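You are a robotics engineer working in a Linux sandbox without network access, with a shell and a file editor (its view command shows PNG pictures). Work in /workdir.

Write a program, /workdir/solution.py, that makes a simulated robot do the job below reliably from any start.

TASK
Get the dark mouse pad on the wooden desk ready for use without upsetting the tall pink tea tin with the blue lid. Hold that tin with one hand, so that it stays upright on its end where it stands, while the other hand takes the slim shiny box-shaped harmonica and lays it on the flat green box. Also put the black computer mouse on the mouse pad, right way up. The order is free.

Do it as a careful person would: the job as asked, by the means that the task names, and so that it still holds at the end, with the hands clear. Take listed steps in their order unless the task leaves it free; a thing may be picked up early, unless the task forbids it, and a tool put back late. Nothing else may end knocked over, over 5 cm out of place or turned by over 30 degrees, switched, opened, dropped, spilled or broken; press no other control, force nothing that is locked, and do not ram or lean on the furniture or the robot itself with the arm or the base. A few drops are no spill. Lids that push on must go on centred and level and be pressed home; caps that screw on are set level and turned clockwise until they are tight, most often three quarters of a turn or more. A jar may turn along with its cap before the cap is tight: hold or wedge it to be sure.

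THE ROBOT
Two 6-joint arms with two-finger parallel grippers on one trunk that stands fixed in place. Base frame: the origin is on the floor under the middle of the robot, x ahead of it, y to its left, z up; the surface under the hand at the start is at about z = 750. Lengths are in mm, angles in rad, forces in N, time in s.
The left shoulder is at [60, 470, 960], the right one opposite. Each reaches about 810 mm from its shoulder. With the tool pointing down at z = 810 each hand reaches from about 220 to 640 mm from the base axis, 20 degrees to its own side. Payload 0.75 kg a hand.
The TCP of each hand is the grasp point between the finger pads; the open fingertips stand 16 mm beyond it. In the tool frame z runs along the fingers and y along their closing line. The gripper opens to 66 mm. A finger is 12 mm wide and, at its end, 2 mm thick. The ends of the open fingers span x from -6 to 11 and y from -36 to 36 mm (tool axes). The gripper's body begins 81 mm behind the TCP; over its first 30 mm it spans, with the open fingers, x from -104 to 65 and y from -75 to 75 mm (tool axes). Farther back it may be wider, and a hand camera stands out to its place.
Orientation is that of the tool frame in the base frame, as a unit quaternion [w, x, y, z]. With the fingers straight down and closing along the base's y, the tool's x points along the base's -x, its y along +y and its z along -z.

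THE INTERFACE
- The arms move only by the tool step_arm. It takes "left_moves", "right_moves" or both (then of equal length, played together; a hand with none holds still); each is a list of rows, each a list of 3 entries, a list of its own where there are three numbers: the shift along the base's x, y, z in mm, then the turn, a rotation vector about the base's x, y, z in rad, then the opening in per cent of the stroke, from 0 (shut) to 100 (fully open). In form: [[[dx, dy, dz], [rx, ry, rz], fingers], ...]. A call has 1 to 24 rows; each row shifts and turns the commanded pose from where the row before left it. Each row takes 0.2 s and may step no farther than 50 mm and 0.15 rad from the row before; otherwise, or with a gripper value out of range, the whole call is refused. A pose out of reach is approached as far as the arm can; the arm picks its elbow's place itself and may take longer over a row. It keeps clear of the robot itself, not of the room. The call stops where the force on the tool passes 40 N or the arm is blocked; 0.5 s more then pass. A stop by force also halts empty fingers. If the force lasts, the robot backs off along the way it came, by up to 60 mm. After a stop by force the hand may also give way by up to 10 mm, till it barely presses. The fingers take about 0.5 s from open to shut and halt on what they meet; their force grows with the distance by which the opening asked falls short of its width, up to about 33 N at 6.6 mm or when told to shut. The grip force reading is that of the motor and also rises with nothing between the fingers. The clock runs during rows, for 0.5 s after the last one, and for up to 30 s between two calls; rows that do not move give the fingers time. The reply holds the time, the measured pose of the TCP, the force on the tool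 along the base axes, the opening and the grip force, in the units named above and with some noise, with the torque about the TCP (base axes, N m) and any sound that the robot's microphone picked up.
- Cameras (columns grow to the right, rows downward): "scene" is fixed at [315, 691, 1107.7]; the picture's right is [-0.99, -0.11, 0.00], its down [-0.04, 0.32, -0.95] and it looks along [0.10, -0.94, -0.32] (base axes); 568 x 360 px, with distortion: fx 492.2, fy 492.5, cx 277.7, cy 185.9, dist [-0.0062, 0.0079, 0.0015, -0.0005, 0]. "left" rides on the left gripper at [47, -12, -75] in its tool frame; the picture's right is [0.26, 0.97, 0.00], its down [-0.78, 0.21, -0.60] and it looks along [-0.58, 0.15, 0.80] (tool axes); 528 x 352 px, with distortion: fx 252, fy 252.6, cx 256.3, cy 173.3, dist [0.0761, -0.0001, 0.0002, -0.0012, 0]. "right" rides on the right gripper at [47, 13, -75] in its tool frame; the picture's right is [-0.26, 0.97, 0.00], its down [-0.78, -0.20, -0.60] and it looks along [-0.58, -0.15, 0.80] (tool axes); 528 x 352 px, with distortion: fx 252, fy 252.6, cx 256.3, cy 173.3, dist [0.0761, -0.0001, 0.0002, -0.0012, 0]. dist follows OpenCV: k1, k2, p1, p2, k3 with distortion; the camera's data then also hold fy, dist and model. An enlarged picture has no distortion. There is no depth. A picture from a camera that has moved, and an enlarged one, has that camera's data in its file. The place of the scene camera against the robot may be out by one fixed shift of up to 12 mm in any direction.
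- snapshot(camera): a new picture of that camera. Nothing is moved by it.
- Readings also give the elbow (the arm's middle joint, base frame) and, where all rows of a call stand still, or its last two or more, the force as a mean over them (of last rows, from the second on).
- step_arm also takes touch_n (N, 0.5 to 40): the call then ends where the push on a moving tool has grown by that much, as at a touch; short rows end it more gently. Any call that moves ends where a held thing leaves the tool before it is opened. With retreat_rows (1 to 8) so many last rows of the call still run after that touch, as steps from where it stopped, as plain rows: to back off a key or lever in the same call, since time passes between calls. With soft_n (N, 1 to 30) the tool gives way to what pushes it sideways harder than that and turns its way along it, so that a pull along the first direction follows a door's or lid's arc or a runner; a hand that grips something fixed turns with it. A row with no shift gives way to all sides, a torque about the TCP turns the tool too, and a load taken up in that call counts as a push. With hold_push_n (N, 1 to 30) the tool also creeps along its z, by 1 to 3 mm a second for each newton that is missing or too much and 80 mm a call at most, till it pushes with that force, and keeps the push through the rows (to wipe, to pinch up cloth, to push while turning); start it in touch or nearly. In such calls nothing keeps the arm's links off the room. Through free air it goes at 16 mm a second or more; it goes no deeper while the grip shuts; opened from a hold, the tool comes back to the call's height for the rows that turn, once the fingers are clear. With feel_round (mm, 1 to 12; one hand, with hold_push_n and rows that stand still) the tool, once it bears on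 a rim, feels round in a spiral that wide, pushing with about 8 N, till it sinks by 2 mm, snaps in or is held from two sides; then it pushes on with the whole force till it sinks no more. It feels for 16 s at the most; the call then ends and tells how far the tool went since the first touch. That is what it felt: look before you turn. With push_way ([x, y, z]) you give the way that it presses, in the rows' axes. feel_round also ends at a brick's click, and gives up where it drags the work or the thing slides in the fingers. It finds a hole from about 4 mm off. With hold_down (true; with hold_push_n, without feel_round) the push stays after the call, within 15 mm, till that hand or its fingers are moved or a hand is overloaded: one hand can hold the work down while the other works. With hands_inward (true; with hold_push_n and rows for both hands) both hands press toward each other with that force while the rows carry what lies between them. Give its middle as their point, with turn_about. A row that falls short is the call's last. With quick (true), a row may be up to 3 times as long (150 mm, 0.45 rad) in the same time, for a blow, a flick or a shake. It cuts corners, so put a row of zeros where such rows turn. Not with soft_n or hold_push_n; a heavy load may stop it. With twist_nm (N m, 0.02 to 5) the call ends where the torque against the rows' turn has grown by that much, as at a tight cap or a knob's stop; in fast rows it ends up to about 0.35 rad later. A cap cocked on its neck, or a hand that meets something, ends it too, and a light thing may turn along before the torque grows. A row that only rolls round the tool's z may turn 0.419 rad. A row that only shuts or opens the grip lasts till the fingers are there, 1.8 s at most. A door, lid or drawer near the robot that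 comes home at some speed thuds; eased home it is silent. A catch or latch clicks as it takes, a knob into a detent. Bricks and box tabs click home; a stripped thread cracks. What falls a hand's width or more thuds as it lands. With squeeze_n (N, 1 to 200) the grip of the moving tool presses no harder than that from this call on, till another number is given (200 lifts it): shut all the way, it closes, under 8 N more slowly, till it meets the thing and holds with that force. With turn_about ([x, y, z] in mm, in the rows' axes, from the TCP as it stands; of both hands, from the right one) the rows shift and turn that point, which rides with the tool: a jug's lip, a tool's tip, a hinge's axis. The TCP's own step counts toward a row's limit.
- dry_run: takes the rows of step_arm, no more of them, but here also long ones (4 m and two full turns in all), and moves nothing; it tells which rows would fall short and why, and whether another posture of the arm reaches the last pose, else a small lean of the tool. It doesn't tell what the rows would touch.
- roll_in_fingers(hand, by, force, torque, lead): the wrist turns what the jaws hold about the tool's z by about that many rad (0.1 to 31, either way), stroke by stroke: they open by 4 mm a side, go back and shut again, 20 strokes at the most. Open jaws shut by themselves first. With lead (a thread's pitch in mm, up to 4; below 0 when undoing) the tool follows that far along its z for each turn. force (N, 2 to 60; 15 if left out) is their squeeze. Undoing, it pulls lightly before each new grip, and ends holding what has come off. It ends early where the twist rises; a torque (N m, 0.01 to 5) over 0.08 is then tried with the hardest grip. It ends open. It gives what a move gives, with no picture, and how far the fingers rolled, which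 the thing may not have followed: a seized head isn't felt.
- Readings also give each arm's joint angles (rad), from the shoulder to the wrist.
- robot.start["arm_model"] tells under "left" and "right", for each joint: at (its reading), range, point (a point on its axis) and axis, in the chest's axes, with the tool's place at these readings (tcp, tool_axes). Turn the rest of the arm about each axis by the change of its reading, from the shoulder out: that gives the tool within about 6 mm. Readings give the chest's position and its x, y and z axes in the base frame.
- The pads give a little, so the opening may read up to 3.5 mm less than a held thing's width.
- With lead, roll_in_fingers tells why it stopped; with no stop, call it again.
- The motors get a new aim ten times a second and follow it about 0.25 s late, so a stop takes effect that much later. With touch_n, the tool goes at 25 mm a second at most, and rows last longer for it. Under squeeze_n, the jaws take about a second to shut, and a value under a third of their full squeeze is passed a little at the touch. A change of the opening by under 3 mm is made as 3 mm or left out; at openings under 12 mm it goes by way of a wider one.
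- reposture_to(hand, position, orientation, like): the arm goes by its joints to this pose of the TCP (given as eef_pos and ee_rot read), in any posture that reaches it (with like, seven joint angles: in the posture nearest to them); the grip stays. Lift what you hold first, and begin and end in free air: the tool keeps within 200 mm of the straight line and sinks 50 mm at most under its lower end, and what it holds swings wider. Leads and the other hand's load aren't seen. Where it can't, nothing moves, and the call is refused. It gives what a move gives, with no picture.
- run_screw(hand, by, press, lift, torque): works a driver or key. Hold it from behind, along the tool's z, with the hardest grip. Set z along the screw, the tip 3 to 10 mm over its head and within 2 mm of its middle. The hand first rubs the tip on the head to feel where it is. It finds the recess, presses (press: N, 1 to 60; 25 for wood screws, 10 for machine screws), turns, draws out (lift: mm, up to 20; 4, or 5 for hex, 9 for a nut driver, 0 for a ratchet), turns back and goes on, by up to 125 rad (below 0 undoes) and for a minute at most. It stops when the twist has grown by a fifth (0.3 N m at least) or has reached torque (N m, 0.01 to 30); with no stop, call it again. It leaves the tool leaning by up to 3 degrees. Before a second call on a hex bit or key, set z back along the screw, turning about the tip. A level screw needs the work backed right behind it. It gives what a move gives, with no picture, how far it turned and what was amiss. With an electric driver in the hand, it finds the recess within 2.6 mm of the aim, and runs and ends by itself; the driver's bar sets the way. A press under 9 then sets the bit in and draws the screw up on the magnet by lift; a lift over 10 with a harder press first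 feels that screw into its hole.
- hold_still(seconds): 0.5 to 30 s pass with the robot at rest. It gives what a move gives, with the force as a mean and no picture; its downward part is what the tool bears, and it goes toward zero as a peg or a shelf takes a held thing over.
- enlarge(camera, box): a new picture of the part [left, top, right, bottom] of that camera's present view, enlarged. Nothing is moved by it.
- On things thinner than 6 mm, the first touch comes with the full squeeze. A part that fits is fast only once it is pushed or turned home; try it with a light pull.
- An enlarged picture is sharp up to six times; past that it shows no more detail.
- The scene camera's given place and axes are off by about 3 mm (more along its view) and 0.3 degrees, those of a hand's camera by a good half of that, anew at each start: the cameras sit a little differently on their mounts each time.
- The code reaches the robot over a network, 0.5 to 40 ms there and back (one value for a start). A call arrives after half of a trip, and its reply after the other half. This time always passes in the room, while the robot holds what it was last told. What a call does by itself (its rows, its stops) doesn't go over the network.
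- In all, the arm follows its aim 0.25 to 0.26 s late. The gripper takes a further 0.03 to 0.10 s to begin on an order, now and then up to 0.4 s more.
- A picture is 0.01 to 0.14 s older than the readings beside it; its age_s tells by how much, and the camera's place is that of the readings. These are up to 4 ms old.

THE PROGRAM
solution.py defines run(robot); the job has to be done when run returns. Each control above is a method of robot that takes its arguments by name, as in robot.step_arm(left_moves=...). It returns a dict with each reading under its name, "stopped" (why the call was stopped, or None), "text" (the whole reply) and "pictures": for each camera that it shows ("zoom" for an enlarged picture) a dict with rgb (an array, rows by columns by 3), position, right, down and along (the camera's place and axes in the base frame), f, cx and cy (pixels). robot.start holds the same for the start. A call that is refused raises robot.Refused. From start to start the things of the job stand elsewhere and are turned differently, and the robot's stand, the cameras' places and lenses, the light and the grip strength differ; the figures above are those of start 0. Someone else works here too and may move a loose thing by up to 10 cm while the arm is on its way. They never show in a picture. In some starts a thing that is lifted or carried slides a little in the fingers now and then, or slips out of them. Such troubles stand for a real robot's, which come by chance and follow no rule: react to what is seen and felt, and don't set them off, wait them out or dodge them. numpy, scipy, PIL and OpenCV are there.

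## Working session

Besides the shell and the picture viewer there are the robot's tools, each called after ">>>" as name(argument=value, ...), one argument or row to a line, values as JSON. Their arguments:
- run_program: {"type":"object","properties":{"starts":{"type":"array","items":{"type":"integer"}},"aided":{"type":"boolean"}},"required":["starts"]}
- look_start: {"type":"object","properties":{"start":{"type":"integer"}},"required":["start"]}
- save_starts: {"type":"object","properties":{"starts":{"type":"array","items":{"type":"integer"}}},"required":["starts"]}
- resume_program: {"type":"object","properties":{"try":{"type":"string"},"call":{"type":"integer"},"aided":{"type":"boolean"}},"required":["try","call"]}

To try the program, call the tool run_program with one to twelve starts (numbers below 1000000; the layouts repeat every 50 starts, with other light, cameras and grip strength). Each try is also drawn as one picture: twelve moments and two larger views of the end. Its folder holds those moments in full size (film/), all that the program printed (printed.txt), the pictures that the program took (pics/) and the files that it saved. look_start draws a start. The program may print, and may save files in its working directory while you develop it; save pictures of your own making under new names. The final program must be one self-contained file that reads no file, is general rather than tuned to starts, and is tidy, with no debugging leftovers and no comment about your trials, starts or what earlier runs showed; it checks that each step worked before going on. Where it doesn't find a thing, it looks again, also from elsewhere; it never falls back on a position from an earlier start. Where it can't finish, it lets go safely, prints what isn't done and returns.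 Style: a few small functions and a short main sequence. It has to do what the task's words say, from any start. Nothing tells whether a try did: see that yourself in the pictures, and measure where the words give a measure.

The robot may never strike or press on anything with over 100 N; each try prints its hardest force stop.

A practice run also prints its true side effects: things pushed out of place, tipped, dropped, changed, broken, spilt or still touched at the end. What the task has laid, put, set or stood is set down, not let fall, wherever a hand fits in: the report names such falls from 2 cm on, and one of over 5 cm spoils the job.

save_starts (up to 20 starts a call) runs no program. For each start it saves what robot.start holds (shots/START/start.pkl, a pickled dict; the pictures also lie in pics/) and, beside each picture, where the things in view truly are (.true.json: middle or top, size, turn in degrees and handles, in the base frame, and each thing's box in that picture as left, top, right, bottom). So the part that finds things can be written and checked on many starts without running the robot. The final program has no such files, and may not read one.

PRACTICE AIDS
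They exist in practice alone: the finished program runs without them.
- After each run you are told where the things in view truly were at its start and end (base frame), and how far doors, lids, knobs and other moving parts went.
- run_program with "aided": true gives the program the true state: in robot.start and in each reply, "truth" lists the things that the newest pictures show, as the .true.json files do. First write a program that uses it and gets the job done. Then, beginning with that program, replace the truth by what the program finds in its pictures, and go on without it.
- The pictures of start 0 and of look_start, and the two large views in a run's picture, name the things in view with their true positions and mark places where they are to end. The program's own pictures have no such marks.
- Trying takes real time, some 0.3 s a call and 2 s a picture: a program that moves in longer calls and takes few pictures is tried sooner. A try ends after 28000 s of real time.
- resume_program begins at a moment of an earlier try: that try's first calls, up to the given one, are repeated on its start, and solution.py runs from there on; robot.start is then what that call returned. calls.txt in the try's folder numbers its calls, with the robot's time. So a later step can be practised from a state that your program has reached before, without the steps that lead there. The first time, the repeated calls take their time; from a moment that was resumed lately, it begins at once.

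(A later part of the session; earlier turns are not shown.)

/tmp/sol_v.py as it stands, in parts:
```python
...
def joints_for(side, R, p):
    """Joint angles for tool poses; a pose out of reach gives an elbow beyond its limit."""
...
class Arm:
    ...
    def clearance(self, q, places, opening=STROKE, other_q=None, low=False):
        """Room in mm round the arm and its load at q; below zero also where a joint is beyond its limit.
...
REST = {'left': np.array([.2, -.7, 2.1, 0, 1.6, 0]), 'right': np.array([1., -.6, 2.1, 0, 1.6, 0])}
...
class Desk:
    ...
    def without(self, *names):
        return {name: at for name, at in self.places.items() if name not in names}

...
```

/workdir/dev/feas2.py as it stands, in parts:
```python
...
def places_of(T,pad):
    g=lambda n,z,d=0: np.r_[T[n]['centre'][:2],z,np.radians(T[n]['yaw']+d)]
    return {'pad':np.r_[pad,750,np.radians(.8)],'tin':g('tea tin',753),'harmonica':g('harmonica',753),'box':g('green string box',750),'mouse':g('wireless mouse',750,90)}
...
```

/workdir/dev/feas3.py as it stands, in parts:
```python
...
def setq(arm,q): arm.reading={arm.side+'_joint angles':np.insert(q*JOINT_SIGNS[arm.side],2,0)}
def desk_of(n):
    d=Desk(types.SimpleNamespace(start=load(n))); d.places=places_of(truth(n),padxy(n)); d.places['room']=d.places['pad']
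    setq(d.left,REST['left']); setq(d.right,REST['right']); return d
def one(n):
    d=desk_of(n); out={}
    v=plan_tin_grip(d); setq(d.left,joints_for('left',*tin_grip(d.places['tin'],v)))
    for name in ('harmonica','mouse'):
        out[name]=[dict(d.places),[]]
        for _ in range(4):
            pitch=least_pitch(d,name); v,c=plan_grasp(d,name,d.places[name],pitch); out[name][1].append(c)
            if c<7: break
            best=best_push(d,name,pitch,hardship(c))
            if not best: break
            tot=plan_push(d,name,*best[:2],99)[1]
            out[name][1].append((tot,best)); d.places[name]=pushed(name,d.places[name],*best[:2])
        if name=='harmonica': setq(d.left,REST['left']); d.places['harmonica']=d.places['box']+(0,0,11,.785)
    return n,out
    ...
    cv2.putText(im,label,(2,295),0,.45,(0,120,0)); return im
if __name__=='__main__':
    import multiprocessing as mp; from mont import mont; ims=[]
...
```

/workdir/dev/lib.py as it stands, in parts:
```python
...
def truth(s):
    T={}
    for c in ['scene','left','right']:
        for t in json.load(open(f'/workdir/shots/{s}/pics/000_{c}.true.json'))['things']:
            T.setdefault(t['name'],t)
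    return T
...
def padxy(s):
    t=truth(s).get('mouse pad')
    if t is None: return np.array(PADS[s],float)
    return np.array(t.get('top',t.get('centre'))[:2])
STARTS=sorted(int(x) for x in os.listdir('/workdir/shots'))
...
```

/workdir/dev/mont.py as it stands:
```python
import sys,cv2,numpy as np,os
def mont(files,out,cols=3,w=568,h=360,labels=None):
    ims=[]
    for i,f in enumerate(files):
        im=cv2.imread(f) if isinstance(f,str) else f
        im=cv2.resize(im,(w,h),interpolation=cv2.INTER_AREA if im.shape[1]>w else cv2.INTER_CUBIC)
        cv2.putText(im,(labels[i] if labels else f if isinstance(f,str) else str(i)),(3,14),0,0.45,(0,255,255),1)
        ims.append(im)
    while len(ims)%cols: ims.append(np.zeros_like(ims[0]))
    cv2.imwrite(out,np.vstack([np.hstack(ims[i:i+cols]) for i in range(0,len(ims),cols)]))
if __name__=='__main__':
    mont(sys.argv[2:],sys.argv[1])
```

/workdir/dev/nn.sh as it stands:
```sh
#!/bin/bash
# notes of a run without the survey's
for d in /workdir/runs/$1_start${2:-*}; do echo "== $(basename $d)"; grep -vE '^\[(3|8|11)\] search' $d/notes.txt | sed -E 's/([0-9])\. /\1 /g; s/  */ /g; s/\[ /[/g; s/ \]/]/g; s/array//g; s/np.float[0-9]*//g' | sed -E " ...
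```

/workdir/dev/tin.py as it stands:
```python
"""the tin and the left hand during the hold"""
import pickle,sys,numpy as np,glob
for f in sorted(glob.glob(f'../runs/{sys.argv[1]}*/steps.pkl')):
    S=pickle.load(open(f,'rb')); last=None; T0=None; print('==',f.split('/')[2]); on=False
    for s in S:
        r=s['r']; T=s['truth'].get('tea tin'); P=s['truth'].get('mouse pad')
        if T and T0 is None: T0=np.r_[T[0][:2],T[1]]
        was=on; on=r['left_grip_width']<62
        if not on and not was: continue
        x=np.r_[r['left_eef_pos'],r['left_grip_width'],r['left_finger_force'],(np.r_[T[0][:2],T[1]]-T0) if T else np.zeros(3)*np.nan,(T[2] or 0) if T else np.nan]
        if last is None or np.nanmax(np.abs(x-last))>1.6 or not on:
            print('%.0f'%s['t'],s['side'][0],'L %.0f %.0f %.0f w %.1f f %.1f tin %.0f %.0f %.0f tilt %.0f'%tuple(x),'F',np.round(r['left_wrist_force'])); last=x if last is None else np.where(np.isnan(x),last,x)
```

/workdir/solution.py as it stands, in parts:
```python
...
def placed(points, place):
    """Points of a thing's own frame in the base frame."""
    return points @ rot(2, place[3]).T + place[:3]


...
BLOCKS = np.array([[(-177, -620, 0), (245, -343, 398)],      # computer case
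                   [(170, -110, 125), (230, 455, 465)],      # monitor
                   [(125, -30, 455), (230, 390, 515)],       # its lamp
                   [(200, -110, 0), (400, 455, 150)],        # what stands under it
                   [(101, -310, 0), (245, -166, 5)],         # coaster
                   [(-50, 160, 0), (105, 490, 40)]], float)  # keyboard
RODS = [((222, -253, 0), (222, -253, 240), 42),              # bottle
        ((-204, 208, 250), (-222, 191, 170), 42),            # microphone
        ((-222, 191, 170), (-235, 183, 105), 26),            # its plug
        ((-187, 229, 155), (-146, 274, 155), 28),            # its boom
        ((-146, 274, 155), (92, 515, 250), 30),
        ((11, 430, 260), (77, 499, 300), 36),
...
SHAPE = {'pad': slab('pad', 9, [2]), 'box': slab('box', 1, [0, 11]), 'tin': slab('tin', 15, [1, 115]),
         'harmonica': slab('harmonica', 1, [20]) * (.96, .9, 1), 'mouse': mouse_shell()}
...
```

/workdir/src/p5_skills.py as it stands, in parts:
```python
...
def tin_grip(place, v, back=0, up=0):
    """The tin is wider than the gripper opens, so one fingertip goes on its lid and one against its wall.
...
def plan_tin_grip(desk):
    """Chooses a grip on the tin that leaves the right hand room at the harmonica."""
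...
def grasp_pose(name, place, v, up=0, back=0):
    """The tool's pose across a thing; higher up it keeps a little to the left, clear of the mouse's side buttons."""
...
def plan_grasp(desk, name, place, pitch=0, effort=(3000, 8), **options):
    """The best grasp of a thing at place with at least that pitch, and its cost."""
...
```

```bash
cd /workdir/dev; export OMP_NUM_THREADS=1 OPENBLAS_NUM_THREADS=1; python tin.py 028 | cut -c1-90; grep -hE 'tin grip|close tin|pressed|held|STOP' ../runs/028*/notes.txt | cut -c1-100
```

```text
== 028_start21
108 l L 452 182 879 w 54.1 f 0.1 tin 0 0 0 tilt 0 F [-12.   6.   2.]
109 l L 458 178 884 w 54.1 f 0.0 tin 0 0 0 tilt 0 F [-11.   4.  -2.]
111 l L 457 175 872 w 54.1 f 0.0 tin 0 0 0 tilt 0 F [-7.  4.  3.]
112 l L 457 170 868 w 54.1 f 0.2 tin 0 0 0 tilt 0 F [-12.   6.   2.]
115 l L 456 168 863 w 54.7 f 3.2 tin 1 -1 0 tilt 1 F [-9.  7. 11.]
121 l L 457 168 862 w 53.7 f 12.4 tin 1 -2 0 tilt 0 F [-2.  5. 12.]
122 l L 457 168 862 w 53.7 f 6.9 tin 1 -2 0 tilt 0 F [-2.  4. 12.]
136 r L 458 167 862 w 53.7 f 7.0 tin 2 -4 0 tilt 0 F [ 0.  2. 12.]
192 r L 458 165 862 w 53.4 f 5.2 tin 2 -5 0 tilt 0 F [ 0.  1. 10.]
193 l L 457 166 859 w 66.0 f 0.1 tin 2 -5 0 tilt 0 F [ 4. -2.  8.]
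== 028_start22
100 l L 597 218 902 w 54.0 f 0.1 tin 0 0 0 tilt 0 F [22. -5. -4.]
101 l L 596 217 896 w 54.2 f 0.3 tin 0 0 0 tilt 0 F [2. 1. 4.]
102 l L 595 211 885 w 54.2 f 0.9 tin 0 -1 0 tilt 1 F [4. 2. 6.]
104 l L 594 206 879 w 54.2 f 0.7 tin -2 -5 1 tilt 4 F [-0.  3.  6.]
106 l L 594 205 878 w 54.8 f 2.9 tin -2 -6 3 tilt 4 F [-2.  4. 15.]
112 l L 594 207 877 w 51.0 f 11.5 tin -2 -7 6 tilt 0 F [-17.   8.  14.]
113 l L 595 207 877 w 51.2 f 7.4 tin -2 -7 6 tilt 0 F [ 3.  4. 16.]
125 r L 595 205 877 w 51.2 f 7.5 tin -2 -9 7 tilt 0 F [-1.  3. 13.]
140 r L 594 203 877 w 51.2 f 6.6 tin -3 -11 7 tilt 0 F [ 0.  1. 14.]
172 r L 594 202 877 w 51.2 f 6.9 tin -3 -13 6 tilt 0 F [-0.  1. 13.]
192 l L 593 202 873 w 65.9 f 0.3 tin -4 -13 6 tilt 0 F [ 6. -1. 11.]
== 028_start26
106 l L 504 177 884 w 54.1 f 0.2 tin 0 0 0 tilt 0 F [-12.  11.   2.]
108 l L 510 169 896 w 54.1 f 0.0 tin 0 0 0 tilt 0 F [-10.   8.  -3.]
109 l L 511 171 897 w 54.1 f 0.1 tin 0 0 0 tilt 0 F [ 12. -12.  -4.]
111 l L 510 172 881 w 54.1 f 0.1 tin 0 0 0 tilt 0 F [-12.   8.   3.]
112 l L 515 171 882 w 54.1 f 0.4 tin 1 0 0 tilt 1 F [-14.  11.   2.]
114 l L 519 168 879 w 54.1 f 0.3 tin 2 0 0 tilt 2 F [-15.  11.   0.]
116 l L 520 168 873 w 54.7 f 2.2 tin 2 0 0 tilt 1 F [-5.  2. 10.]
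122 l L 521 167 874 w 49.6 f 11.7 tin 5 -2 0 tilt 2 F [-5.  1. 12.]
123 l L 521 167 874 w 49.6 f 6.5 tin 5 -2 0 tilt 2 F [-4.  2. 11.]
137 r L 521 167 873 w 48.8 f 6.4 tin 6 -2 0 tilt 0 F [-3.  2. 11.]
153 r L 522 167 873 w 48.5 f 4.6 tin 7 -3 0 tilt 0 F [-2.  0.  9.]
198 l L 523 167 874 w 66.0 f 0.0 tin 8 -3 0 tilt 0 F [ 3. -1.  0.]
== 028_start31
112 l L 512 87 866 w 54.0 f 0.0 tin 0 0 0 tilt 0 F [-21.  11.   2.]
113 l L 517 84 869 w 54.0 f 0.0 tin 0 0 0 tilt 0 F [-23.  11.   2.]
114 l L 514 81 858 w 54.0 f 0.0 tin 0 0 0 tilt 0 F [-19.  10.   3.]
116 l L 516 80 858 w 54.0 f 0.1 tin 0 0 0 tilt 0 F [-8.  6.  4.]
118 l L 518 76 854 w 54.0 f 0.3 tin 0 -2 -1 tilt 2 F [-24.  13.   2.]
120 l L 518 75 852 w 55.2 f 3.5 tin 1 -2 -1 tilt 2 F [-2.  6. 12.]
123 l L 519 75 854 w 48.0 f 10.6 tin 1 -5 -2 tilt 0 F [14. -2. 12.]
124 l L 519 75 854 w 48.0 f 7.2 tin 1 -5 -2 tilt 0 F [10. -0. 12.]
135 r L 519 74 854 w 48.0 f 7.4 tin 1 -6 -2 tilt 0 F [ 3.  1. 11.]
148 r L 518 72 854 w 48.0 f 7.3 tin 0 -8 -2 tilt 0 F [ 1.  2. 11.]
179 r L 517 71 853 w 48.0 f 5.7 tin -1 -9 -3 tilt 0 F [ 2.  0. 11.]
186 l L 516 72 847 w 66.0 f 0.3 tin -2 -10 -3 tilt 0 F [-2.  2.  7.]
== 028_start32
107 l L 561 132 886 w 54.0 f 0.0 tin 0 0 0 tilt 0 F [ 4. -1.  6.]
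108 l L 558 132 881 w 54.0 f 0.3 tin 0 0 0 tilt 0 F [ 6. -2.  5.]
110 l L 558 128 870 w 54.0 f 0.0 tin 0 0 0 tilt 0 F [-3.  3.  5.]
110 l L 558 128 868 w 54.0 f 0.1 tin 0 0 0 tilt 0 F [-19.  11.   1.]
112 l L 559 126 873 w 54.1 f 0.0 tin 0 -1 -1 tilt 1 F [-18.   8.  -3.]
113 l L 561 126 874 w 54.1 f 0.0 tin 1 -1 -2 tilt 1 F [13. -6. -2.]
115 l L 561 126 867 w 54.1 f 0.8 tin 1 0 -1 tilt 0 F [-1.  3.  5.]
117 l L 560 125 861 w 54.6 f 1.7 tin 1 -1 -1 tilt 1 F [-16.   9.   9.]
123 l L 561 125 862 w 51.4 f 11.3 tin 1 -2 -1 tilt 0 F [-6.  6. 10.]
124 l L 561 125 862 w 51.4 f 6.6 tin 1 -2 -1 tilt 0 F [-5.  4. 11.]
145 r L 561 124 862 w 51.1 f 6.3 tin 1 -4 -1 tilt 0 F [-1.  2. 11.]
157 r L 561 123 862 w 50.7 f 4.4 tin 1 -4 -1 tilt 0 F [-8.  6. -0.]
167 r L 562 122 862 w 49.7 f 5.3 tin 3 -5 -1 tilt 0 F [-1.  1. 14.]
198 l L 562 124 858 w 66.0 f 1.1 tin 3 -8 0 tilt 1 F [-10.   7.  10.]
== 028_start33
97 l L 592 177 890 w 54.0 f 0.0 tin 0 0 0 tilt 0 F [-0. -1.  4.]
98 l L 592 177 884 w 54.0 f 0.0 tin 0 0 0 tilt 0 F [-18.  10.   0.]
99 l L 596 176 890 w 54.0 f 0.0 tin 0 0 0 tilt 0 F [-9.  5. -5.]
100 l L 599 179 876 w 54.0 f 0.1 tin 0 0 0 tilt 0 F [-13.   6.   4.]
102 l L 603 180 872 w 54.0 f 0.0 tin 0 0 0 tilt 0 F [-17.   9.   1.]
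104 l L 604 180 866 w 54.0 f 0.4 tin 0 0 0 tilt 0 F [-7.  4.  8.]
110 l L 604 178 868 w 47.7 f 9.0 tin 2 0 1 tilt 0 F [-8.  4. 10.]
126 r L 605 178 868 w 47.4 f 7.2 tin 4 0 0 tilt 0 F [-4.  1.  8.]
143 r L 606 179 868 w 47.0 f 5.4 tin 5 1 0 tilt 0 F [-2. -0.  9.]
177 l L 606 180 863 w 65.9 f 0.4 tin 5 1 0 tilt 0 F [ 1. -1.  6.]
== 028_start37
105 l L 539 172 886 w 54.0 f 0.1 tin 0 0 0 tilt 0 F [-18.   7.   1.]
107 l L 548 170 892 w 54.0 f 0.0 tin 0 0 0 tilt 0 F [-21.   7.  -0.]
108 l L 548 168 881 w 54.0 f 0.0 tin 0 0 0 tilt 0 F [-12.   6.   4.]
109 l L 548 165 879 w 54.0 f 0.0 tin 0 0 0 tilt 0 F [-18.   7.   2.]
111 l L 551 163 877 w 54.0 f 0.7 tin 0 0 0 tilt 0 F [-19.  10.   3.]
113 l L 553 161 873 w 55.0 f 3.1 tin 2 -1 -1 tilt 1 F [-21.   9.   9.]
119 l L 554 161 873 w 53.3 f 10.3 tin 2 -2 -1 tilt 1 F [-14.   6.  10.]
120 l L 554 161 873 w 53.5 f 7.0 tin 3 -2 -1 tilt 0 F [ 2.  3. 12.]
134 r L 555 160 873 w 53.3 f 6.9 tin 3 -4 -1 tilt 0 F [-1.  2. 10.]
172 r L 555 160 873 w 53.0 f 5.1 tin 4 -4 -1 tilt 0 F [-2.  1.  9.]
189 l L 554 160 870 w 66.0 f 0.0 tin 4 -5 -1 tilt 0 F [10. -3. 10.]
[11] tin grip [ 3.76  0.61 -0.2   0.78] 0.25
[12] close tin [-0.76  0.4   0.    0.01] [-0.67  0.29] 0.91 0.91
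[12] pressed 5.73 [-1.21 -1.34 -0.91] [-9.   6.6 11.2] 54.7
[12] held [-0.49 -1.45 -1.39] [-2.5  4.3 11.9] 53.7 6.9
[16] close tin [ 2.54 -0.65  0.    0.  ] [ 2.42 -0.84] 0.83 0.84
[11] tin grip [ 2.52  0.63  0.31 -0.68] 0.65
[12] close tin [ 0.38 -8.15  0.    0.11] [ 1.27 -6.7 ] 0.92 0.83
[12] pressed 0.99 [-0.08 -0.54  3.57] [-2.   3.6 15.1] 54.8
[12] held [0.63 1.31 1.87] [ 3.1  4.3 16.1] 51.2 7.4
[16] close tin [-6.29 -3.84  0.   -0.  ] [-5.06 -2.38] 0.88 0.44
[11] tin grip [ 3.99  0.53  0.13 -0.41] 0.51
[12] close tin [ 3.28 -0.17  0.    0.02] [2.94 0.22] 0.90 0.90
[12] pressed 6.94 [ 1.26  0.18 -2.04] [-5.3  2.4 10. ] 54.7
[12] held [ 2.35 -1.74  0.3 ] [-3.5  1.7 10.9] 49.6 6.5
[16] close tin [ 4.01  0.39  0.   -0.02] [ 2.89 -0.88] 0.82 0.76
[11] tin grip [ 3.5   0.85 -0.34  0.05] 11.57
[12] close tin [ 1.15 -4.03  0.    0.02] [ 0.81 -2.85] 0.94 0.93
[12] pressed 1.13 [1.82 0.06 2.52] [-2.4  5.5 11.9] 55.2
[12] held [3.65 0.93 4.94] [ 9.5 -0.4 12.4] 48.0 7.2
[16] close tin [-4.24 -3.74  0.   -0.05] [-3.14 -2.6 ] 0.82 0.80
[19] STOP right 285.90 stopped in row 10 (right hand): the held thing left the tool; the commanded p
[11] tin grip [ 3.81  0.62  0.16 -0.28] 0.16
[12] close tin [ 0.73 -1.33  0.    0.02] [ 0.82 -1.1 ] 0.90 0.98
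[12] pressed 6.04 [ 0.43  2.51 -0.72] [-15.8   9.1   8.8] 54.6
[12] held [ 1.12  2.14 -0.28] [-5.3  4.5 10.9] 51.4 6.6
[13] STOP right 157.40 stopped in row 9 (right hand): the held thing left the tool; the commanded po
[16] close tin [ 1.  -1.7  0.   0. ] [ 1.11 -1.59] 0.89 0.83
[11] tin grip [ 0.15  0.57 -0.18  0.37] 0.36
[12] close tin [-1.35 -1.87  0.    0.01] [-1.08 -1.61] 0.90 0.98
[12] pressed 6.21 [ 0.03 -0.28 -2.69] [-7.1  4.1  8.3] 54.0
[12] held [-0.38 -1.91 -0.89] [-8.4  3.4  9. ] 47.7 8.4
[16] close tin [ 5.01  3.24  0.   -0.03] [3.   1.12] 0.84 0.65
[11] tin grip [ 3.99  0.57 -0.22  0.19] 0.82
[12] close tin [-3.77  2.64  0.    0.02] [-3.11  2.26] 0.85 0.89
[12] pressed 3.03 [ 2.23 -0.99  1.5 ] [-20.6   8.6   9.3] 55.0
[12] held [ 3.25 -0.02  1.56] [ 1.6  3.2 11.8] 53.5 7.0
[16] close tin [ 5.93 -4.13  0.   -0.  ] [ 5.82 -4.27] 0.77 0.71
```

```bash
cd /workdir/dev; export OMP_NUM_THREADS=1 OPENBLAS_NUM_THREADS=1; cat > lay.py <<'E'
"""top views of layouts"""
import sys; sys.path.insert(0,'/workdir')
from solution import *
from lib import truth,padxy,STARTS
from feas2 import places_of
from mont import mont
def top(P,label=''):
    im=np.full((400,400,3),255,np.uint8); px=lambda X:np.int32(np.c_[200-(X[:,1]-0)*.45,400-(X[:,0]-20)*.45])
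    room=P.get('room',P['pad'])
    for lo,hi in BLOCKS:
        c=np.array([(lo[0],lo[1],0),(lo[0],hi[1],0),(hi[0],hi[1],0),(hi[0],lo[1],0)]); cv2.polylines(im,[px(placed(c,room))],True,(120,120,120))
    for a,b,r in RODS: u=px(placed(np.array([a,b],float),room)); cv2.line(im,tuple(map(int,u[0])),tuple(map(int,u[1])),(200,200,200),int(r*.9))
    for n,c in(('pad',(60,60,90)),('box',(0,160,0)),('tin',(255,0,0)),('harmonica',(0,0,255)),('mouse',(0,0,0))):
        cv2.polylines(im,[cv2.convexHull(px(placed(SHAPE[n],P[n])))],True,c,2)
    cv2.putText(im,label,(5,395),0,.6,(0,0,0),2); return im
if __name__=='__main__':
    L=list(map(int,sys.argv[1:])); mont([top(places_of(truth(n),padxy(n)),str(n)) for n in L],'m1.png',cols=min(4,len(L)),w=400,h=400)
    for n in STARTS:
        P=places_of(truth(n),padxy(n)); print(n,P['pad'][:2],'har',(P['harmonica']-P['pad'])[:2].round(),round(np.degrees(P['harmonica'][3])%180),'tin',(P['tin']-P['pad'])[:2].round(),end=' | ' if n%2 else '\n')
E
python lay.py 29 27 32 31; cat feas3.py
```

```text
0 [555.  41.] har [ 43. -14.] 110 tin [-71.  38.]
1 [505.  91.] har [-57. -90.] 143 tin [-23.  33.] | 3 [505.  91.] har [ 45. -70.] 7 tin [72. 78.] | 4 [505. 141.] har [-58. -88.] 173 tin [70. 90.]
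5 [505.  91.] har [-74. -80.] 101 tin [-15.  78.] | 6 [555.  91.] har [-100.  -87.] 88 tin [67. 12.]
7 [505.  91.] har [39.  1.] 178 tin [15. 97.] | 10 [505.  91.] har [-34. -64.] 52 tin [-17.  49.]
11 [505.  91.] har [ 39. -11.] 10 tin [-16.  78.] | 12 [555.  91.] har [-14. -45.] 166 tin [-58.  50.]
13 [555.  91.] har [-103.  -88.] 109 tin [61. 88.] | 14 [505.  91.] har [-116.  -24.] 91 tin [34. 19.]
15 [555. 141.] har [-96.   0.] 23 tin [17. 69.] | 16 [505.  41.] har [   0. -116.] 5 tin [-75.  43.]
17 [505.  91.] har [  8. -45.] 125 tin [-95.  68.] | 18 [505. 191.] har [ -4. -65.] 67 tin [-54.  58.]
19 [505.  91.] har [-57. -77.] 141 tin [-57.  59.] | 20 [555.  91.] har [ 14. -63.] 130 tin [ 6. 84.]
21 [505.  91.] har [  24. -113.] 137 tin [-48.  55.] | 22 [555.  91.] har [-74. -83.] 111 tin [33. 89.]
23 [505.  91.] har [-34. -88.] 104 tin [60. 68.] | 26 [505.  91.] har [  45. -109.] 137 tin [36. 85.]
27 [505.  91.] har [ 55. -35.] 176 tin [-81. -44.] | 28 [505.  91.] har [-72.  55.] 59 tin [57. 56.]
29 [505.  91.] har [ 42. -31.] 124 tin [-101.  -40.] | 30 [505.  91.] har [-97. -80.] 75 tin [-15. 100.]
31 [555.  41.] har [-65. -97.] 105 tin [-42.   8.] | 32 [505.  91.] har [-97.  55.] 171 tin [68. 13.]
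33 [555. 141.] har [-47. -93.] 11 tin [73. 30.] | 34 [505. 141.] har [-59. -25.] 24 tin [64. 76.]
35 [505.  91.] har [-121.  -50.] 88 tin [-9. 88.] | 36 [505. 141.] har [-61. -77.] 154 tin [-65.  52.]
37 [555.  91.] har [ -74. -130.] 140 tin [-4. 44.] | 38 [555.  91.] har [  -4. -126.] 2 tin [-87.  91.]
39 [505.  91.] har [-108.  -96.] 67 tin [16.  1.] | import sys,numpy as np,types,time,cv2; sys.path.insert(0,'/workdir')
import solution as S
from solution import *
from lib import load,truth,padxy,STARTS
from feas2 import places_of
S.note=lambda *a:None
def setq(arm,q): arm.reading={arm.side+'_joint angles':np.insert(q*JOINT_SIGNS[arm.side],2,0)}
def desk_of(n):
    d=Desk(types.SimpleNamespace(start=load(n))); d.places=places_of(truth(n),padxy(n)); d.places['room']=d.places['pad']
    setq(d.left,REST['left']); setq(d.right,REST['right']); return d
def one(n):
    d=desk_of(n); out={}
    v=plan_tin_grip(d); setq(d.left,joints_for('left',*tin_grip(d.places['tin'],v)))
    for name in ('harmonica','mouse'):
        out[name]=[dict(d.places),[]]
        for _ in range(4):
            pitch=least_pitch(d,name); v,c=plan_grasp(d,name,d.places[name],pitch); out[name][1].append(c)
            if c<7: break
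            best=best_push(d,name,pitch,hardship(c))
            if not best: break
            tot=plan_push(d,name,*best[:2],99)[1]
            out[name][1].append((tot,best)); d.places[name]=pushed(name,d.places[name],*best[:2])
        if name=='harmonica': setq(d.left,REST['left']); d.places['harmonica']=d.places['box']+(0,0,11,.785)
    return n,out
def top(P,name,w,label):
    im=np.full((300,330,3),255,np.uint8); px=lambda X:np.int32(np.c_[(300-X[:,1])/2,(800-X[:,0])/2])
    for lo,hi in BLOCKS: cv2.polylines(im,[px(placed(np.array([[lo[0],lo[1],0],[lo[0],hi[1],0],[hi[0],hi[1],0],[hi[0],lo[1],0]]),P['room']))],True,(160,160,160))
    for k,at in P.items():
        if k!='room': cv2.polylines(im,[cv2.convexHull(px(placed(SHAPE[k],at)))],True,(0,0,0))
    cv2.circle(im,tuple(px(placed(np.array([[40.,0,0]]),P[name]))[0]),2,(0,0,0),-1)
    at=P[name]
    for tot,b in w:
        for s in (0,1):
            R,p=push_pose(name,at,*b,s); cv2.polylines(im,[px(np.array([p+R@FINGERTIP,p-100*R[:,2]]))],False,(0,0,255))
        at=pushed(name,at,*b[:2]); cv2.polylines(im,[cv2.convexHull(px(placed(SHAPE[name],at)))],True,(255,0,0))
    cv2.putText(im,label,(2,295),0,.45,(0,120,0)); return im
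if __name__=='__main__':
    import multiprocessing as mp; from mont import mont; ims=[]
    with mp.Pool(2) as pool:
        for n,out in pool.imap(one,list(map(int,sys.argv[1:])) or STARTS):
            for name,(P,L) in out.items():
                if L[0]>7:
                    print(n,name[:3],*['%.0f'%x if np.isscalar(x) else '(%.0f: %d %.0f lean %.2f h %.0f)'%(x[0],*x[1][:2],x[1][2][1],x[1][2][3]) for x in L])
                    if len(L)!=3 or L[-1]>12: ims.append(top(P,name,L[1::2],'%d %s'%(n,name)))
    if ims: mont(ims[:10],'m1.png',cols=5,w=330,h=300)
```

View /workdir/dev/m1.png

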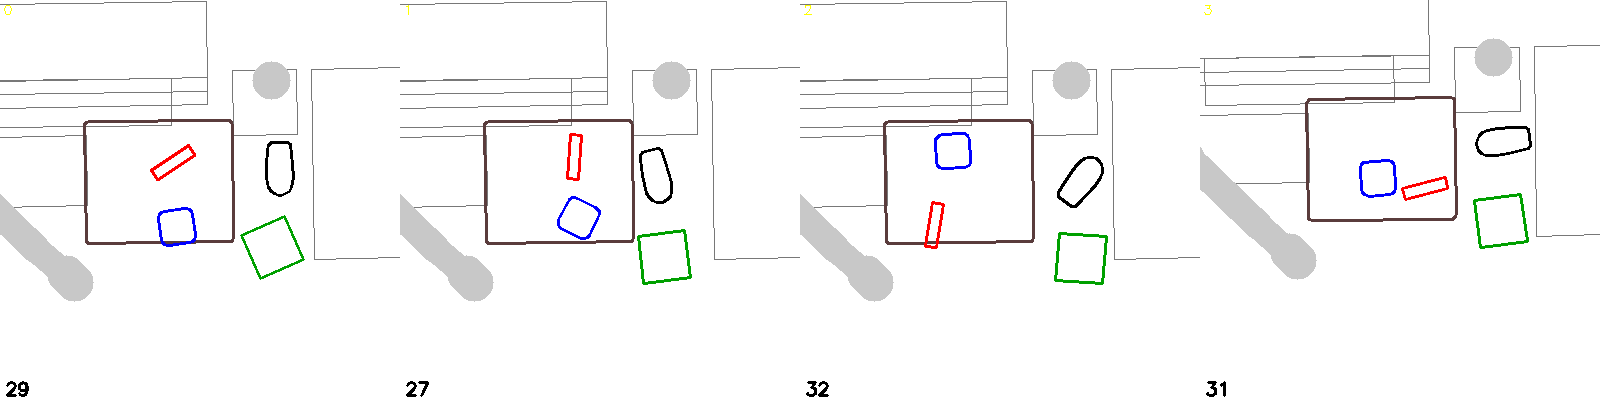

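```bash
cd /workdir/dev; export OMP_NUM_THREADS=1 OPENBLAS_NUM_THREADS=1; python feas3.py 29 27 0 20; cat need.py; cat > /tmp/g29.py <<'E'
import sys; sys.path.insert(0,'/workdir/dev')
from feas3 import *
for n in (29,27,0):
    d=desk_of(n); v=plan_tin_grip(d); print('tin',v); setq(d.left,joints_for('left',*tin_grip(d.places['tin'],v)))
    for oq in (None,REST['left']):
        v,c=plan_grasp(d,'harmonica',d.places['harmonica'],0,other_q=oq); q=joints_for('right',*grasp_pose('harmonica',d.places['harmonica'],v))
        print(n,v,c,q,d.right.clearance(q,d.without('harmonica'),54,low=True,other_q=oq),d.right.clearance(q,d.without('harmonica','tin'),54,low=True,other_q=oq))
E
python /tmp/g29.py
```

```text
29 har 20
29 mou 9 (2: -42 22 lean 0.60 h 18) 1
27 har 22
20 mou 1088 (7: -42 -90 lean 0.79 h 23) 1
"""least roll needed for a grasp, per layout"""
from feas3 import *
def why(arm,q,places,opening):
    B=arm_balls(opening); C=ball_centres(arm.side,q,B); o={}
    for k in places:
        if k not in('room','pad'): o[k[:3]]=(thing_distance(C,k,places[k])-B[:,4]).min()
    o['room']=(room_distance(C,{'room':places['room']})-B[:,4]).min(); o['desk']=(C[...,:-12,2]-B[:-12,4]).min()-747
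    Bo=arm_balls(66); Co=ball_centres(arm.other.side,arm.other.joints(),Bo); o['arm']=(length(C[...,None,:]-Co)-B[:,4,None]-Bo[:,4]).min()-15
    return ' '.join('%s %.0f'%kv for kv in o.items() if kv[1]<16)+' q3 %.2f'%q[...,2].min()
def one(n):
    d=desk_of(n); out=[]
    for name in ('harmonica','mouse'):
        low,high,usual=[list(x) for x in GRASPS[name]]; res=[]
        for roll in (.15,.3,.45,.6):
            low[2],high[2]=-roll,roll; usual[2]=.6
            if name=='mouse': low[4],high[4],low[3],high[3]=-24,-16,-.15,.15
            keep=GRASPS[name]; GRASPS[name]=(low,high,usual); v,c=plan_grasp(d,name,d.places[name]); GRASPS[name]=keep; res.append(c)
            if c<6: break
        if len(res)>1:
            q=np.stack([joints_for('right',*grasp_pose(name,d.places[name],v,*a)) for a in ((0,0),(30,0),(25,50))])
            at=d.places[name]; out.append('%2d %s r %.0f rel yaw %.0f'%(n,name[:3],length(at[:2]-SHOULDER['right'][:2]),np.degrees(at[3]-np.arctan2(at[1]+470,at[0]-60))%360)+' costs '+' '.join('%.0f'%c for c in res)+' v '+str(v)+' '+why(d.right,q,d.without(name),OPENING[name]))
        d.places['harmonica']=d.places['box']+(0,0,11,.785)
    return out
if __name__=='__main__':
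    import multiprocessing as mp
    with mp.Pool(2) as pool:
        for o in pool.imap(one,list(map(int,sys.argv[1:])) or STARTS):
            for l in o: print(l,flush=True)
tin [ 3.55  0.75 -0.28 -0.9 ]
29 [  1.    -0.47  -0.45  -0.7  -28.76] 20.29125807134326 [ 0.79  1.15  0.71 -0.04  0.64  2.39] 1.675609672710351 1.675609672710351
29 [  0.42  -0.44  -0.45  -0.66 -27.06] 19.674842479512186 [ 0.8   1.17  0.67 -0.04  0.69  2.35] 1.8556511189426814 1.8556511189426814
tin [ 3.93  0.8   0.19 -0.46]
27 [ 0.42 -0.83  0.27  0.63 19.06] 22.963009930664697 [ 0.79  1.18  0.79  0.02  0.31 -2.8 ] -0.20043143874183045 0.06944914157929105
27 [ 1.   -0.84  0.27  0.63 19.15] 23.088024509847106 [ 0.79  1.18  0.8   0.02  0.3  -2.8 ] -0.24859900033082738 0.14461108339739326
tin [ 0.34  0.65 -0.33 -0.52]
0 [ 0.91  0.89  0.26 -0.66  7.35] 4.260925645019349 [ 0.65  1.18  0.8   0.85  0.42 -1.38] 23.935134282352237 23.935134282352237
0 [ 0.67  0.9   0.27 -0.66  5.25] 4.2703074299634745 [ 0.66  1.18  0.8   0.85  0.41 -1.39] 23.61345148466023 23.61345148466023
```

>>> run_program(
  starts=[29,27],
  aided=true,
)

```text
start 29: the program ran to its end; ended at 494 s after 153 calls; force stops 5, the hardest at 40 N; side effects: none; picture: runs/029_start29/film.png
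truly, at the start (base frame, mm): tea tin middle [404.0, 51.0, 809.0], turned 99.0 degrees; harmonica middle [547.0, 60.0, 763.0], turned 124.0 degrees; green string box middle [359.0, -161.0, 755.0], turned 114.0 degrees; wireless mouse middle [534.0, -177.0, 769.0], turned -89.0 degrees; mouse pad top [505.0, 91.0, 753.0], turned -90.0 degrees; lid middle [404.0, 51.0, 860.0], turned 99.0 degrees; foam windscreen middle [294.0, 292.0, 981.0], turned 136.0 degrees; microphone middle [287.0, 287.0, 949.0], turned to -0.0 degrees (shut -25.0, open 25.0); microphone plug middle [269.0, 273.0, 866.0], turned -90.0 degrees; computer glass door middle [492.0, -257.0, 958.0], turned to 0.0 degrees (shut 0.0, open 42.0); microphone cable middle [295.0, 296.0, 868.0]; boom head middle [339.0, 347.0, 903.0], turned to -0.0 degrees (shut -45.0, open 12.0); toy robot middle [363.0, -281.0, 820.0], turned -140.0 degrees; mouse pad middle [505.0, 91.0, 751.0], turned -89.0 degrees; forward arrow key middle [484.0, 267.0, 778.0], slid to -0.0 (shut 0.0, open 4.0); green string box flap middle [360.0, -161.0, 761.0], turned to -0.0 degrees (shut 0.0, open 150.0)
truly, at the end (base frame, mm): tea tin middle [431.0, 60.0, 809.0], turned 104.0 degrees; harmonica middle [553.0, 59.0, 763.0], turned 124.0 degrees; green string box middle [359.0, -161.0, 755.0], turned 114.0 degrees; wireless mouse middle [502.0, -6.0, 772.0], turned -32.0 degrees; mouse pad top [510.0, 90.0, 753.0], turned -90.0 degrees; foam windscreen middle [294.0, 292.0, 981.0], turned 136.0 degrees; boom head middle [339.0, 347.0, 903.0], turned to -0.0 degrees (shut -45.0, open 12.0); microphone middle [287.0, 287.0, 949.0], turned to -0.0 degrees (shut -25.0, open 25.0); boom upper arm middle [468.0, 480.0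, 965.0], turned to 0.0 degrees (shut -12.0, open 45.0); furry clip microphone middle [517.0, 530.0, 1009.0], turned -90.0 degrees; boom upper link middle [483.0, 496.0, 945.0], turned to 0.0 degrees (shut -12.0, open 45.0); microphone cable middle [295.0, 296.0, 868.0]; upper case fan middle [405.0, -460.0, 986.0], turned to 0.0 degrees (shut 0.0, open 360.0); microphone plug middle [269.0, 273.0, 866.0], turned -90.0 degrees; toy robot middle [363.0, -281.0, 820.0], turned -140.0 degrees; lower case fan middle [405.0, -460.0, 864.0], turned to 0.0 degrees (shut 0.0, open 360.0)
truly, parts that move: microphone turns from -25 (shut) to 25 (open) degrees: -0 at the start, -0 to -0 on the way, -0 at the end; computer glass door turns from 0 (shut) to 42 (open) degrees: 0 at the start, 0 to 0 on the way, 0 at the end; boom head turns from -45 (shut) to 12 (open) degrees: -0 at the start, -0 to -0 on the way, -0 at the end; forward arrow key slides from 0 (shut) to 4 (open) mm: -0 at the start, -0 to -0 on the way, -0 at the end; green string box flap turns from 0 (shut) to 150 (open) degrees: -0 at the start, -0 to -0 on the way, -0 at the end; end key slides from 0 (shut) to 4 (open) mm: -0 at the start, -0 to -0 on the way, -0 at the end; down arrow key slides from 0 (shut) to 4 (open) mm: -0 at the start, -0 to -0 on the way, -0 at the end; page down key slides from 0 (shut) to 4 (open) mm: -0 at the start, -0 to -0 on the way, -0 at the end
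Not done: move harmonica, because the harmonica lies where the hand cannot take it

start 27: the program ran to its end; ended at 369 s after 124 calls; force stops 2, the hardest at 40 N; side effects: none; picture: runs/029_start27/film.png
truly, at the start (base frame, mm): tea tin middle [424.0, 47.0, 809.0], turned -27.0 degrees; harmonica middle [560.0, 56.0, 763.0], turned -4.0 degrees; green string box middle [338.0, -143.0, 755.0], turned -83.0 degrees; wireless mouse middle [517.0, -125.0, 769.0], turned -77.0 degrees; mouse pad top [505.0, 91.0, 753.0], turned -90.0 degrees; lid middle [424.0, 47.0, 860.0], turned -27.0 degrees; microphone middle [287.0, 287.0, 949.0], turned to -0.0 degrees (shut -25.0, open 25.0); foam windscreen middle [294.0, 292.0, 981.0], turned 136.0 degrees; computer glass door middle [492.0, -257.0, 958.0], turned to 0.0 degrees (shut 0.0, open 42.0); microphone plug middle [269.0, 273.0, 866.0], turned -90.0 degrees; microphone cable middle [295.0, 296.0, 868.0]; mouse pad middle [505.0, 91.0, 751.0], turned -89.0 degrees; forward arrow key middle [484.0, 268.0, 778.0], slid to -0.0 (shut 0.0, open 4.0); toy robot middle [363.0, -281.0, 820.0], turned -140.0 degrees; end key middle [503.0, 267.0, 780.0], slid to -0.0 (shut 0.0, open 4.0); page down key middle [522.0, 266.0, 782.0], slid to -0.0 (shut 0.0, open 4.0)
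truly, at the end (base frame, mm): tea tin middle [430.0, 36.0, 809.0], turned -36.0 degrees; harmonica middle [348.0, -135.0, 772.0], turned 30.0 degrees; green string box middle [338.0, -143.0, 755.0], turned -83.0 degrees; wireless mouse middle [583.0, -1.0, 772.0], turned -59.0 degrees; mouse pad top [507.0, 90.0, 753.0], turned -90.0 degrees; foam windscreen middle [294.0, 292.0, 981.0], turned 136.0 degrees; microphone middle [287.0, 287.0, 949.0], turned to -0.0 degrees (shut -25.0, open 25.0); boom head middle [339.0, 347.0, 903.0], turned to -0.0 degrees (shut -45.0, open 12.0); boom upper arm middle [468.0, 480.0, 965.0], turned to 0.0 degrees (shut -12.0, open 45.0); furry clip microphone middle [517.0, 530.0, 1009.0], turned -90.0 degrees; boom upper link middle [483.0, 496.0, 945.0], turned to 0.0 degrees (shut -12.0, open 45.0); microphone cable middle [295.0, 296.0, 868.0]; microphone plug middle [269.0, 273.0, 866.0], turned -90.0 degrees; toy robot middle [363.0, -281.0, 820.0], turned -140.0 degrees; computer glass door middle [492.0, -257.0, 958.0], turned to 0.0 degrees (shut 0.0, open 42.0); lower case fan middle [405.0, -460.0, 864.0], turned to 0.0 degrees (shut 0.0, open 360.0)
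truly, parts that move: microphone turns from -25 (shut) to 25 (open) degrees: -0 at the start, -0 to -0 on the way, -0 at the end; computer glass door turns from 0 (shut) to 42 (open) degrees: 0 at the start, 0 to 0 on the way, 0 at the end; forward arrow key slides from 0 (shut) to 4 (open) mm: -0 at the start, -0 to -0 on the way, -0 at the end; end key slides from 0 (shut) to 4 (open) mm: -0 at the start, -0 to -0 on the way, -0 at the end; page down key slides from 0 (shut) to 4 (open) mm: -0 at the start, -0 to -0 on the way, -0 at the end; down arrow key slides from 0 (shut) to 4 (open) mm: -0 at the start, -0 to -0 on the way, -0 at the end; up arrow key slides from 0 (shut) to 4 (open) mm: -0 at the start, -0 to -0 on the way, -0 at the end; boom head turns from -45 (shut) to 12 (open) degrees: -0 at the start, -0 to -0 on the way, -0 at the end
```

```bash
cd /workdir/dev; export OMP_NUM_THREADS=1 OPENBLAS_NUM_THREADS=1; ./nn.sh 029 | grep -v '\] pad' ; grep STOP ../runs/029*/notes.txt | sed -E 's/.*STOP//; s/stopped in.*\[(.*\].*\[.*)$/\1/' | cut -c1-150; python tin.py 029_start29 | cut -c1-90
```

```text
== 029_start27
[11] tin grip [3.88 0.84 0.32 -0.3] 7.32
[12] close tin [-3.14 6.67 0 0.02] [-1.37 5.19] 0.87 0.80
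[12] pressed 7.76 [0.66 0.41 -2.5] [-6.8 12.3 9] 54.6
[12] squeezed 47.6 8.9
[12] held [1.2 -0.96 -0.41] [-3.6 -0.3 10] 47.6 8.6
[12] grasp harmonica 0.00 [-0.34 0.86 -0.26 0.59 -23.78] 23.16
[12] shove None 20.66
[13] close harmonica [2.63 -3.07 0 0.01] [2.54 -2.63] 0.66 1.00
[13] down [1.08 -1.88 -1.57] [-11.2 -19.4 10.2]
[13] sunk [1.58 -2.55 -1.39] [-3.8 -7 10.6] 44.9
[13] sunk [1.31 -2.51 -1.2] [-5.9 -9.4 11.1] 43.7
[13] closed 35.5 30.0 -0.92
[13] carry [0.52 -0.19 0.02 57.49 -82.87 37.53 -0.49 0.04] 15.91
[13] STOP right 186.30 row 13  at 40 N (the readings are fro [4.5 5.5 -0.3] [0.8 1.16 0.81 -0.16 0.32 -2.61]
[13] STOP right 193.90 row 23  at 40 N (the readings are fro [-3.3 -9.1 3.6] [0.79 1.02 1.08 -0.64 0.25 -2.08]
[13] set [2.58 2.18 5.12 -0 -0] [-0.4 -1.1 11.4] 27.7
[14] close box [0.25 -0.86 0 0] [0.25 -0.86] 0.84 0.78
[15] close harmonica [9.13 4.86 0 -0.04] [9.13 4.86] 0.60 1.00
[15] tin after [393.92 49.14 857.02] [-0.4 -0.1 14] 46.4 5.0
[16] close tin [3.28 -14.63 0 -0.19] [4.24 -13.21] 0.87 0.82
[18] search tin [427.23 35.94 753 0.92] 0.92 [0.0, 0.92, 0.34, 0.33, 0.25]
[18] grasp mouse 0.68 [-0.62 -0.67 0 -0.01 -12.97] 1.26
[19] close mouse [0.89 -0.88 0 0] [0.26 -0.94] 0.66 1.00
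[19] down [-1.63 -0.33 -2.65] [-4.1 -4.3 10.1]
[19] closed 61.6 31.1 -2.71
[19] carry [1 -1 0.32 -18.19 -88.24 26.8 -0.2 -0.13] 51.55
[19] set [6.69 5.51 20.21 0.02 -0] [-6 -6.5 18.7] 53.8
[20] close pad [3.43 -0.27 0 0] [3.31 -0.44] 0.87 0.49
[21] close mouse [-0.57 -1.34 0 -0.02] [-0.45 -1.34] 0.70 1.00
[22] close box [-0.07 0.1 0 0.01] [-0.07 0.1] 0.89 0.91
[23] close harmonica [0.04 1.33 0 -0.01] [0.05 1.28] 0.66 1.00
== 029_start29
[11] tin grip [0.72 0.75 -0.29 0.1] 4.70
[12] close tin [-1.59 1.42 0 0.01] [-1.41 1.51] 0.89 1.00
[12] pressed 5.10 [1.58 2.2 -2.97] [-3.8 6.3 12.1] 54.7
[12] squeezed 48.2 9.7
[12] held [0.66 -1.22 -1.39] [-2.3 0 12.9] 48.2 9.1
[12] grasp harmonica 0.00 [0.66 -0.43 -0.45 -0.62 -25.11] 18.85
[12] shove None 19.94
[12] STOP right 163.50 row 5  at 40 N [-14 -16.6 -1] [0.85 1.05 0.69 -0.06 0.81 2.39]
[13] close harmonica [2.48 -1.76 0 0.02] [2.34 -1.75] 0.69 1.00
[13] STOP right 171.20 row 10  at 40 N (the readings are fro [-11 -12.2 0.1] [0.81 1.09 0.64 0.01 0.75 2.33]
[13] STOP right 182.30 row 14  at 40 N (the readings are fro [-12.6 -13.1 1.3] [0.81 1.13 0.56 0.01 0.82 2.31]
[13] STOP right 191.40 row 3  at 40 N [-12.4 -13.4 -0.4] [0.8 1.09 0.65 0.04 0.71 2.32]
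[13] STOP right 199.60 row 4  at 40 N [-21 -20.4 -3] [0.8 1.07 0.55 0.03 0.84 2.33]
[14] close harmonica [3.39 1.49 0 -0.02] [3.17 1.38] 0.77 1.00
[14] tin after [392.26 52.39 859.29] [-5.6 10.1 15.2] 44.5 5.6
[14] tin grip [0.58 0.75 -0.28 0.88] 4.62
[15] close tin [9.21 -7.3 0 0.1] [8.08 -7.86] 0.50 1.00
[17] search tin [423.48 48.78 753 0.09] 0.96 [0.0, 0.96, 0.17, 0.65, 0.29]
[17] tin grip [0.34 0.76 -0.34 -0.37] 7.02
[18] close tin [3.11 0.12 0 0.04] [2.4 0.75] 0.85 0.62
[18] pressed 5.62 [-0.51 0.72 -4.02] [-7 12.7 10.7] 54.3
[18] squeezed 46.5 8.2
[18] held [-1.97 -2.56 -2.03] [-3.5 1.8 11.9] 46.4 7.7
[18] grasp harmonica 0.00 [0.34 -0.44 -0.45 -0.61 -29.9] 37.73
[18] shove None 22.43
[18] tin after [394.9 43.81 861.25] [-3.5 1.8 11.9] 46.4 7.7
[18] grasp mouse 0.31 [0.14 -0.61 -0.15 -0.02 -12.82] 10.09
[18] shove (-42, 38, ([-0.79, 0.61, 1.85, 16.86])) 2.67
[19] close mouse [1.07 1.42 0 0.03] [0.72 1.21] 0.66 0.78
[20] close mouse [6.9 -0.43 0 0.09] [6.34 -0.37] 0.70 1.00
[20] grasp mouse 0.33 [0.47 -0.6 -0 -0.02 -12.69] 1.02
[21] close mouse [1.87 -0.93 0 -0] [1.85 -0.93] 0.69 1.00
[21] down [0.63 -0.76 -1.12] [-5.3 -3.6 11.3]
[21] closed 61.8 32.7 -1.05
[21] carry [-0.08 -1 1.32 -86.99 -27.25 24.69 -0.9 -0.06] 48.89
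[21] set [1.96 2.88 5.89 0.01 -0] [-5 -3.1 11.8] 59.1
[22] close pad [4.52 -1.19 0 0.01] [4.48 -1.26] 0.88 0.49
[23] close mouse [-4.53 -11.97 0 0.01] [-4.51 -11.97] 0.49 1.00
[25] search mouse [499.51 -12.85 753 0.96] 0.54 [0.0, 0.54, 0.54, 0.4, 0.39]
 right 186.30  4.5  5.5 -0.3] [ 0.8   1.16  0.81 -0.16  0.32 -2.61]
 right 193.90 -3.3 -9.1  3.6] [ 0.79  1.02  1.08 -0.64  0.25 -2.08]
 right 163.50 -14.  -16.6  -1. ] [ 0.85  1.05  0.69 -0.06  0.81  2.39]
 right 171.20 -11.  -12.2   0.1] [0.81 1.09 0.64 0.01 0.75 2.33]
 right 182.30 -12.6 -13.1   1.3] [0.81 1.13 0.56 0.01 0.82 2.31]
 right 191.40 -12.4 -13.4  -0.4] [0.8  1.09 0.65 0.04 0.71 2.32]
 right 199.60 -21.  -20.4  -3. ] [0.8  1.07 0.55 0.03 0.84 2.33]
== 029_start29
113 l L 361 57 880 w 54.0 f 0.2 tin 0 0 0 tilt 0 F [-2. -3.  6.]
114 l L 366 60 868 w 54.0 f 0.0 tin 0 0 0 tilt 0 F [-1. -3.  5.]
116 l L 372 62 862 w 54.0 f 0.1 tin 0 0 0 tilt 0 F [-4.  5.  5.]
118 l L 373 62 855 w 54.7 f 2.7 tin 0 0 0 tilt 0 F [-4.  6. 12.]
124 l L 372 59 857 w 48.2 f 9.7 tin 2 -1 0 tilt 0 F [-2. -0. 14.]
162 r L 374 59 857 w 47.5 f 7.3 tin 4 -1 0 tilt 0 F [-1.  0. 13.]
164 r L 373 59 858 w 47.1 f 5.6 tin 4 -1 0 tilt 0 F [-1.  2. -0.]
169 r L 379 58 858 w 47.1 f 5.8 tin 8 -2 1 tilt 3 F [ 0.  5. 15.]
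171 r L 381 57 862 w 45.6 f 0.9 tin 12 -4 6 tilt 5 F [0. 1. 1.]
174 l L 380 57 858 w 43.9 f 3.6 tin 12 -1 -2 tilt 0 F [-4.  7. 14.]
182 r L 382 57 858 w 43.9 f 3.1 tin 14 -1 -2 tilt 1 F [-1.  2.  1.]
185 l L 383 56 857 w 44.5 f 5.2 tin 14 -2 -3 tilt 0 F [-6.  8. 16.]
191 r L 385 57 858 w 44.5 f 5.6 tin 16 -1 -2 tilt 1 F [-1.  1.  2.]
196 r L 386 56 857 w 44.5 f 4.7 tin 18 -2 -3 tilt 0 F [-6.  9. 16.]
206 r L 387 55 856 w 44.5 f 5.6 tin 19 -3 -3 tilt 0 F [-6. 10. 15.]
207 l L 386 56 849 w 66.0 f 1.3 tin 19 -3 -3 tilt 0 F [-2.  3. 11.]
269 l L 377 50 871 w 53.6 f 0.0 tin 20 -3 -3 tilt 0 F [-7. 11.  3.]
271 l L 382 45 881 w 53.6 f 0.0 tin 20 -3 -3 tilt 0 F [ 0. -2. -8.]
272 l L 388 47 872 w 53.6 f 0.0 tin 20 -3 -3 tilt 0 F [-5.  4.  4.]
275 l L 390 49 863 w 53.6 f 0.1 tin 20 -3 -3 tilt 0 F [-6.  9.  5.]
277 l L 391 49 857 w 54.3 f 1.5 tin 20 -3 -3 tilt 0 F [-7. 13. 11.]
279 l L 390 46 859 w 46.5 f 8.2 tin 20 -3 -3 tilt 0 F [-4.  2. 13.]
304 l L 391 47 853 w 66.0 f 0.0 tin 22 -3 -4 tilt 0 F [-1.  1.  7.]
```

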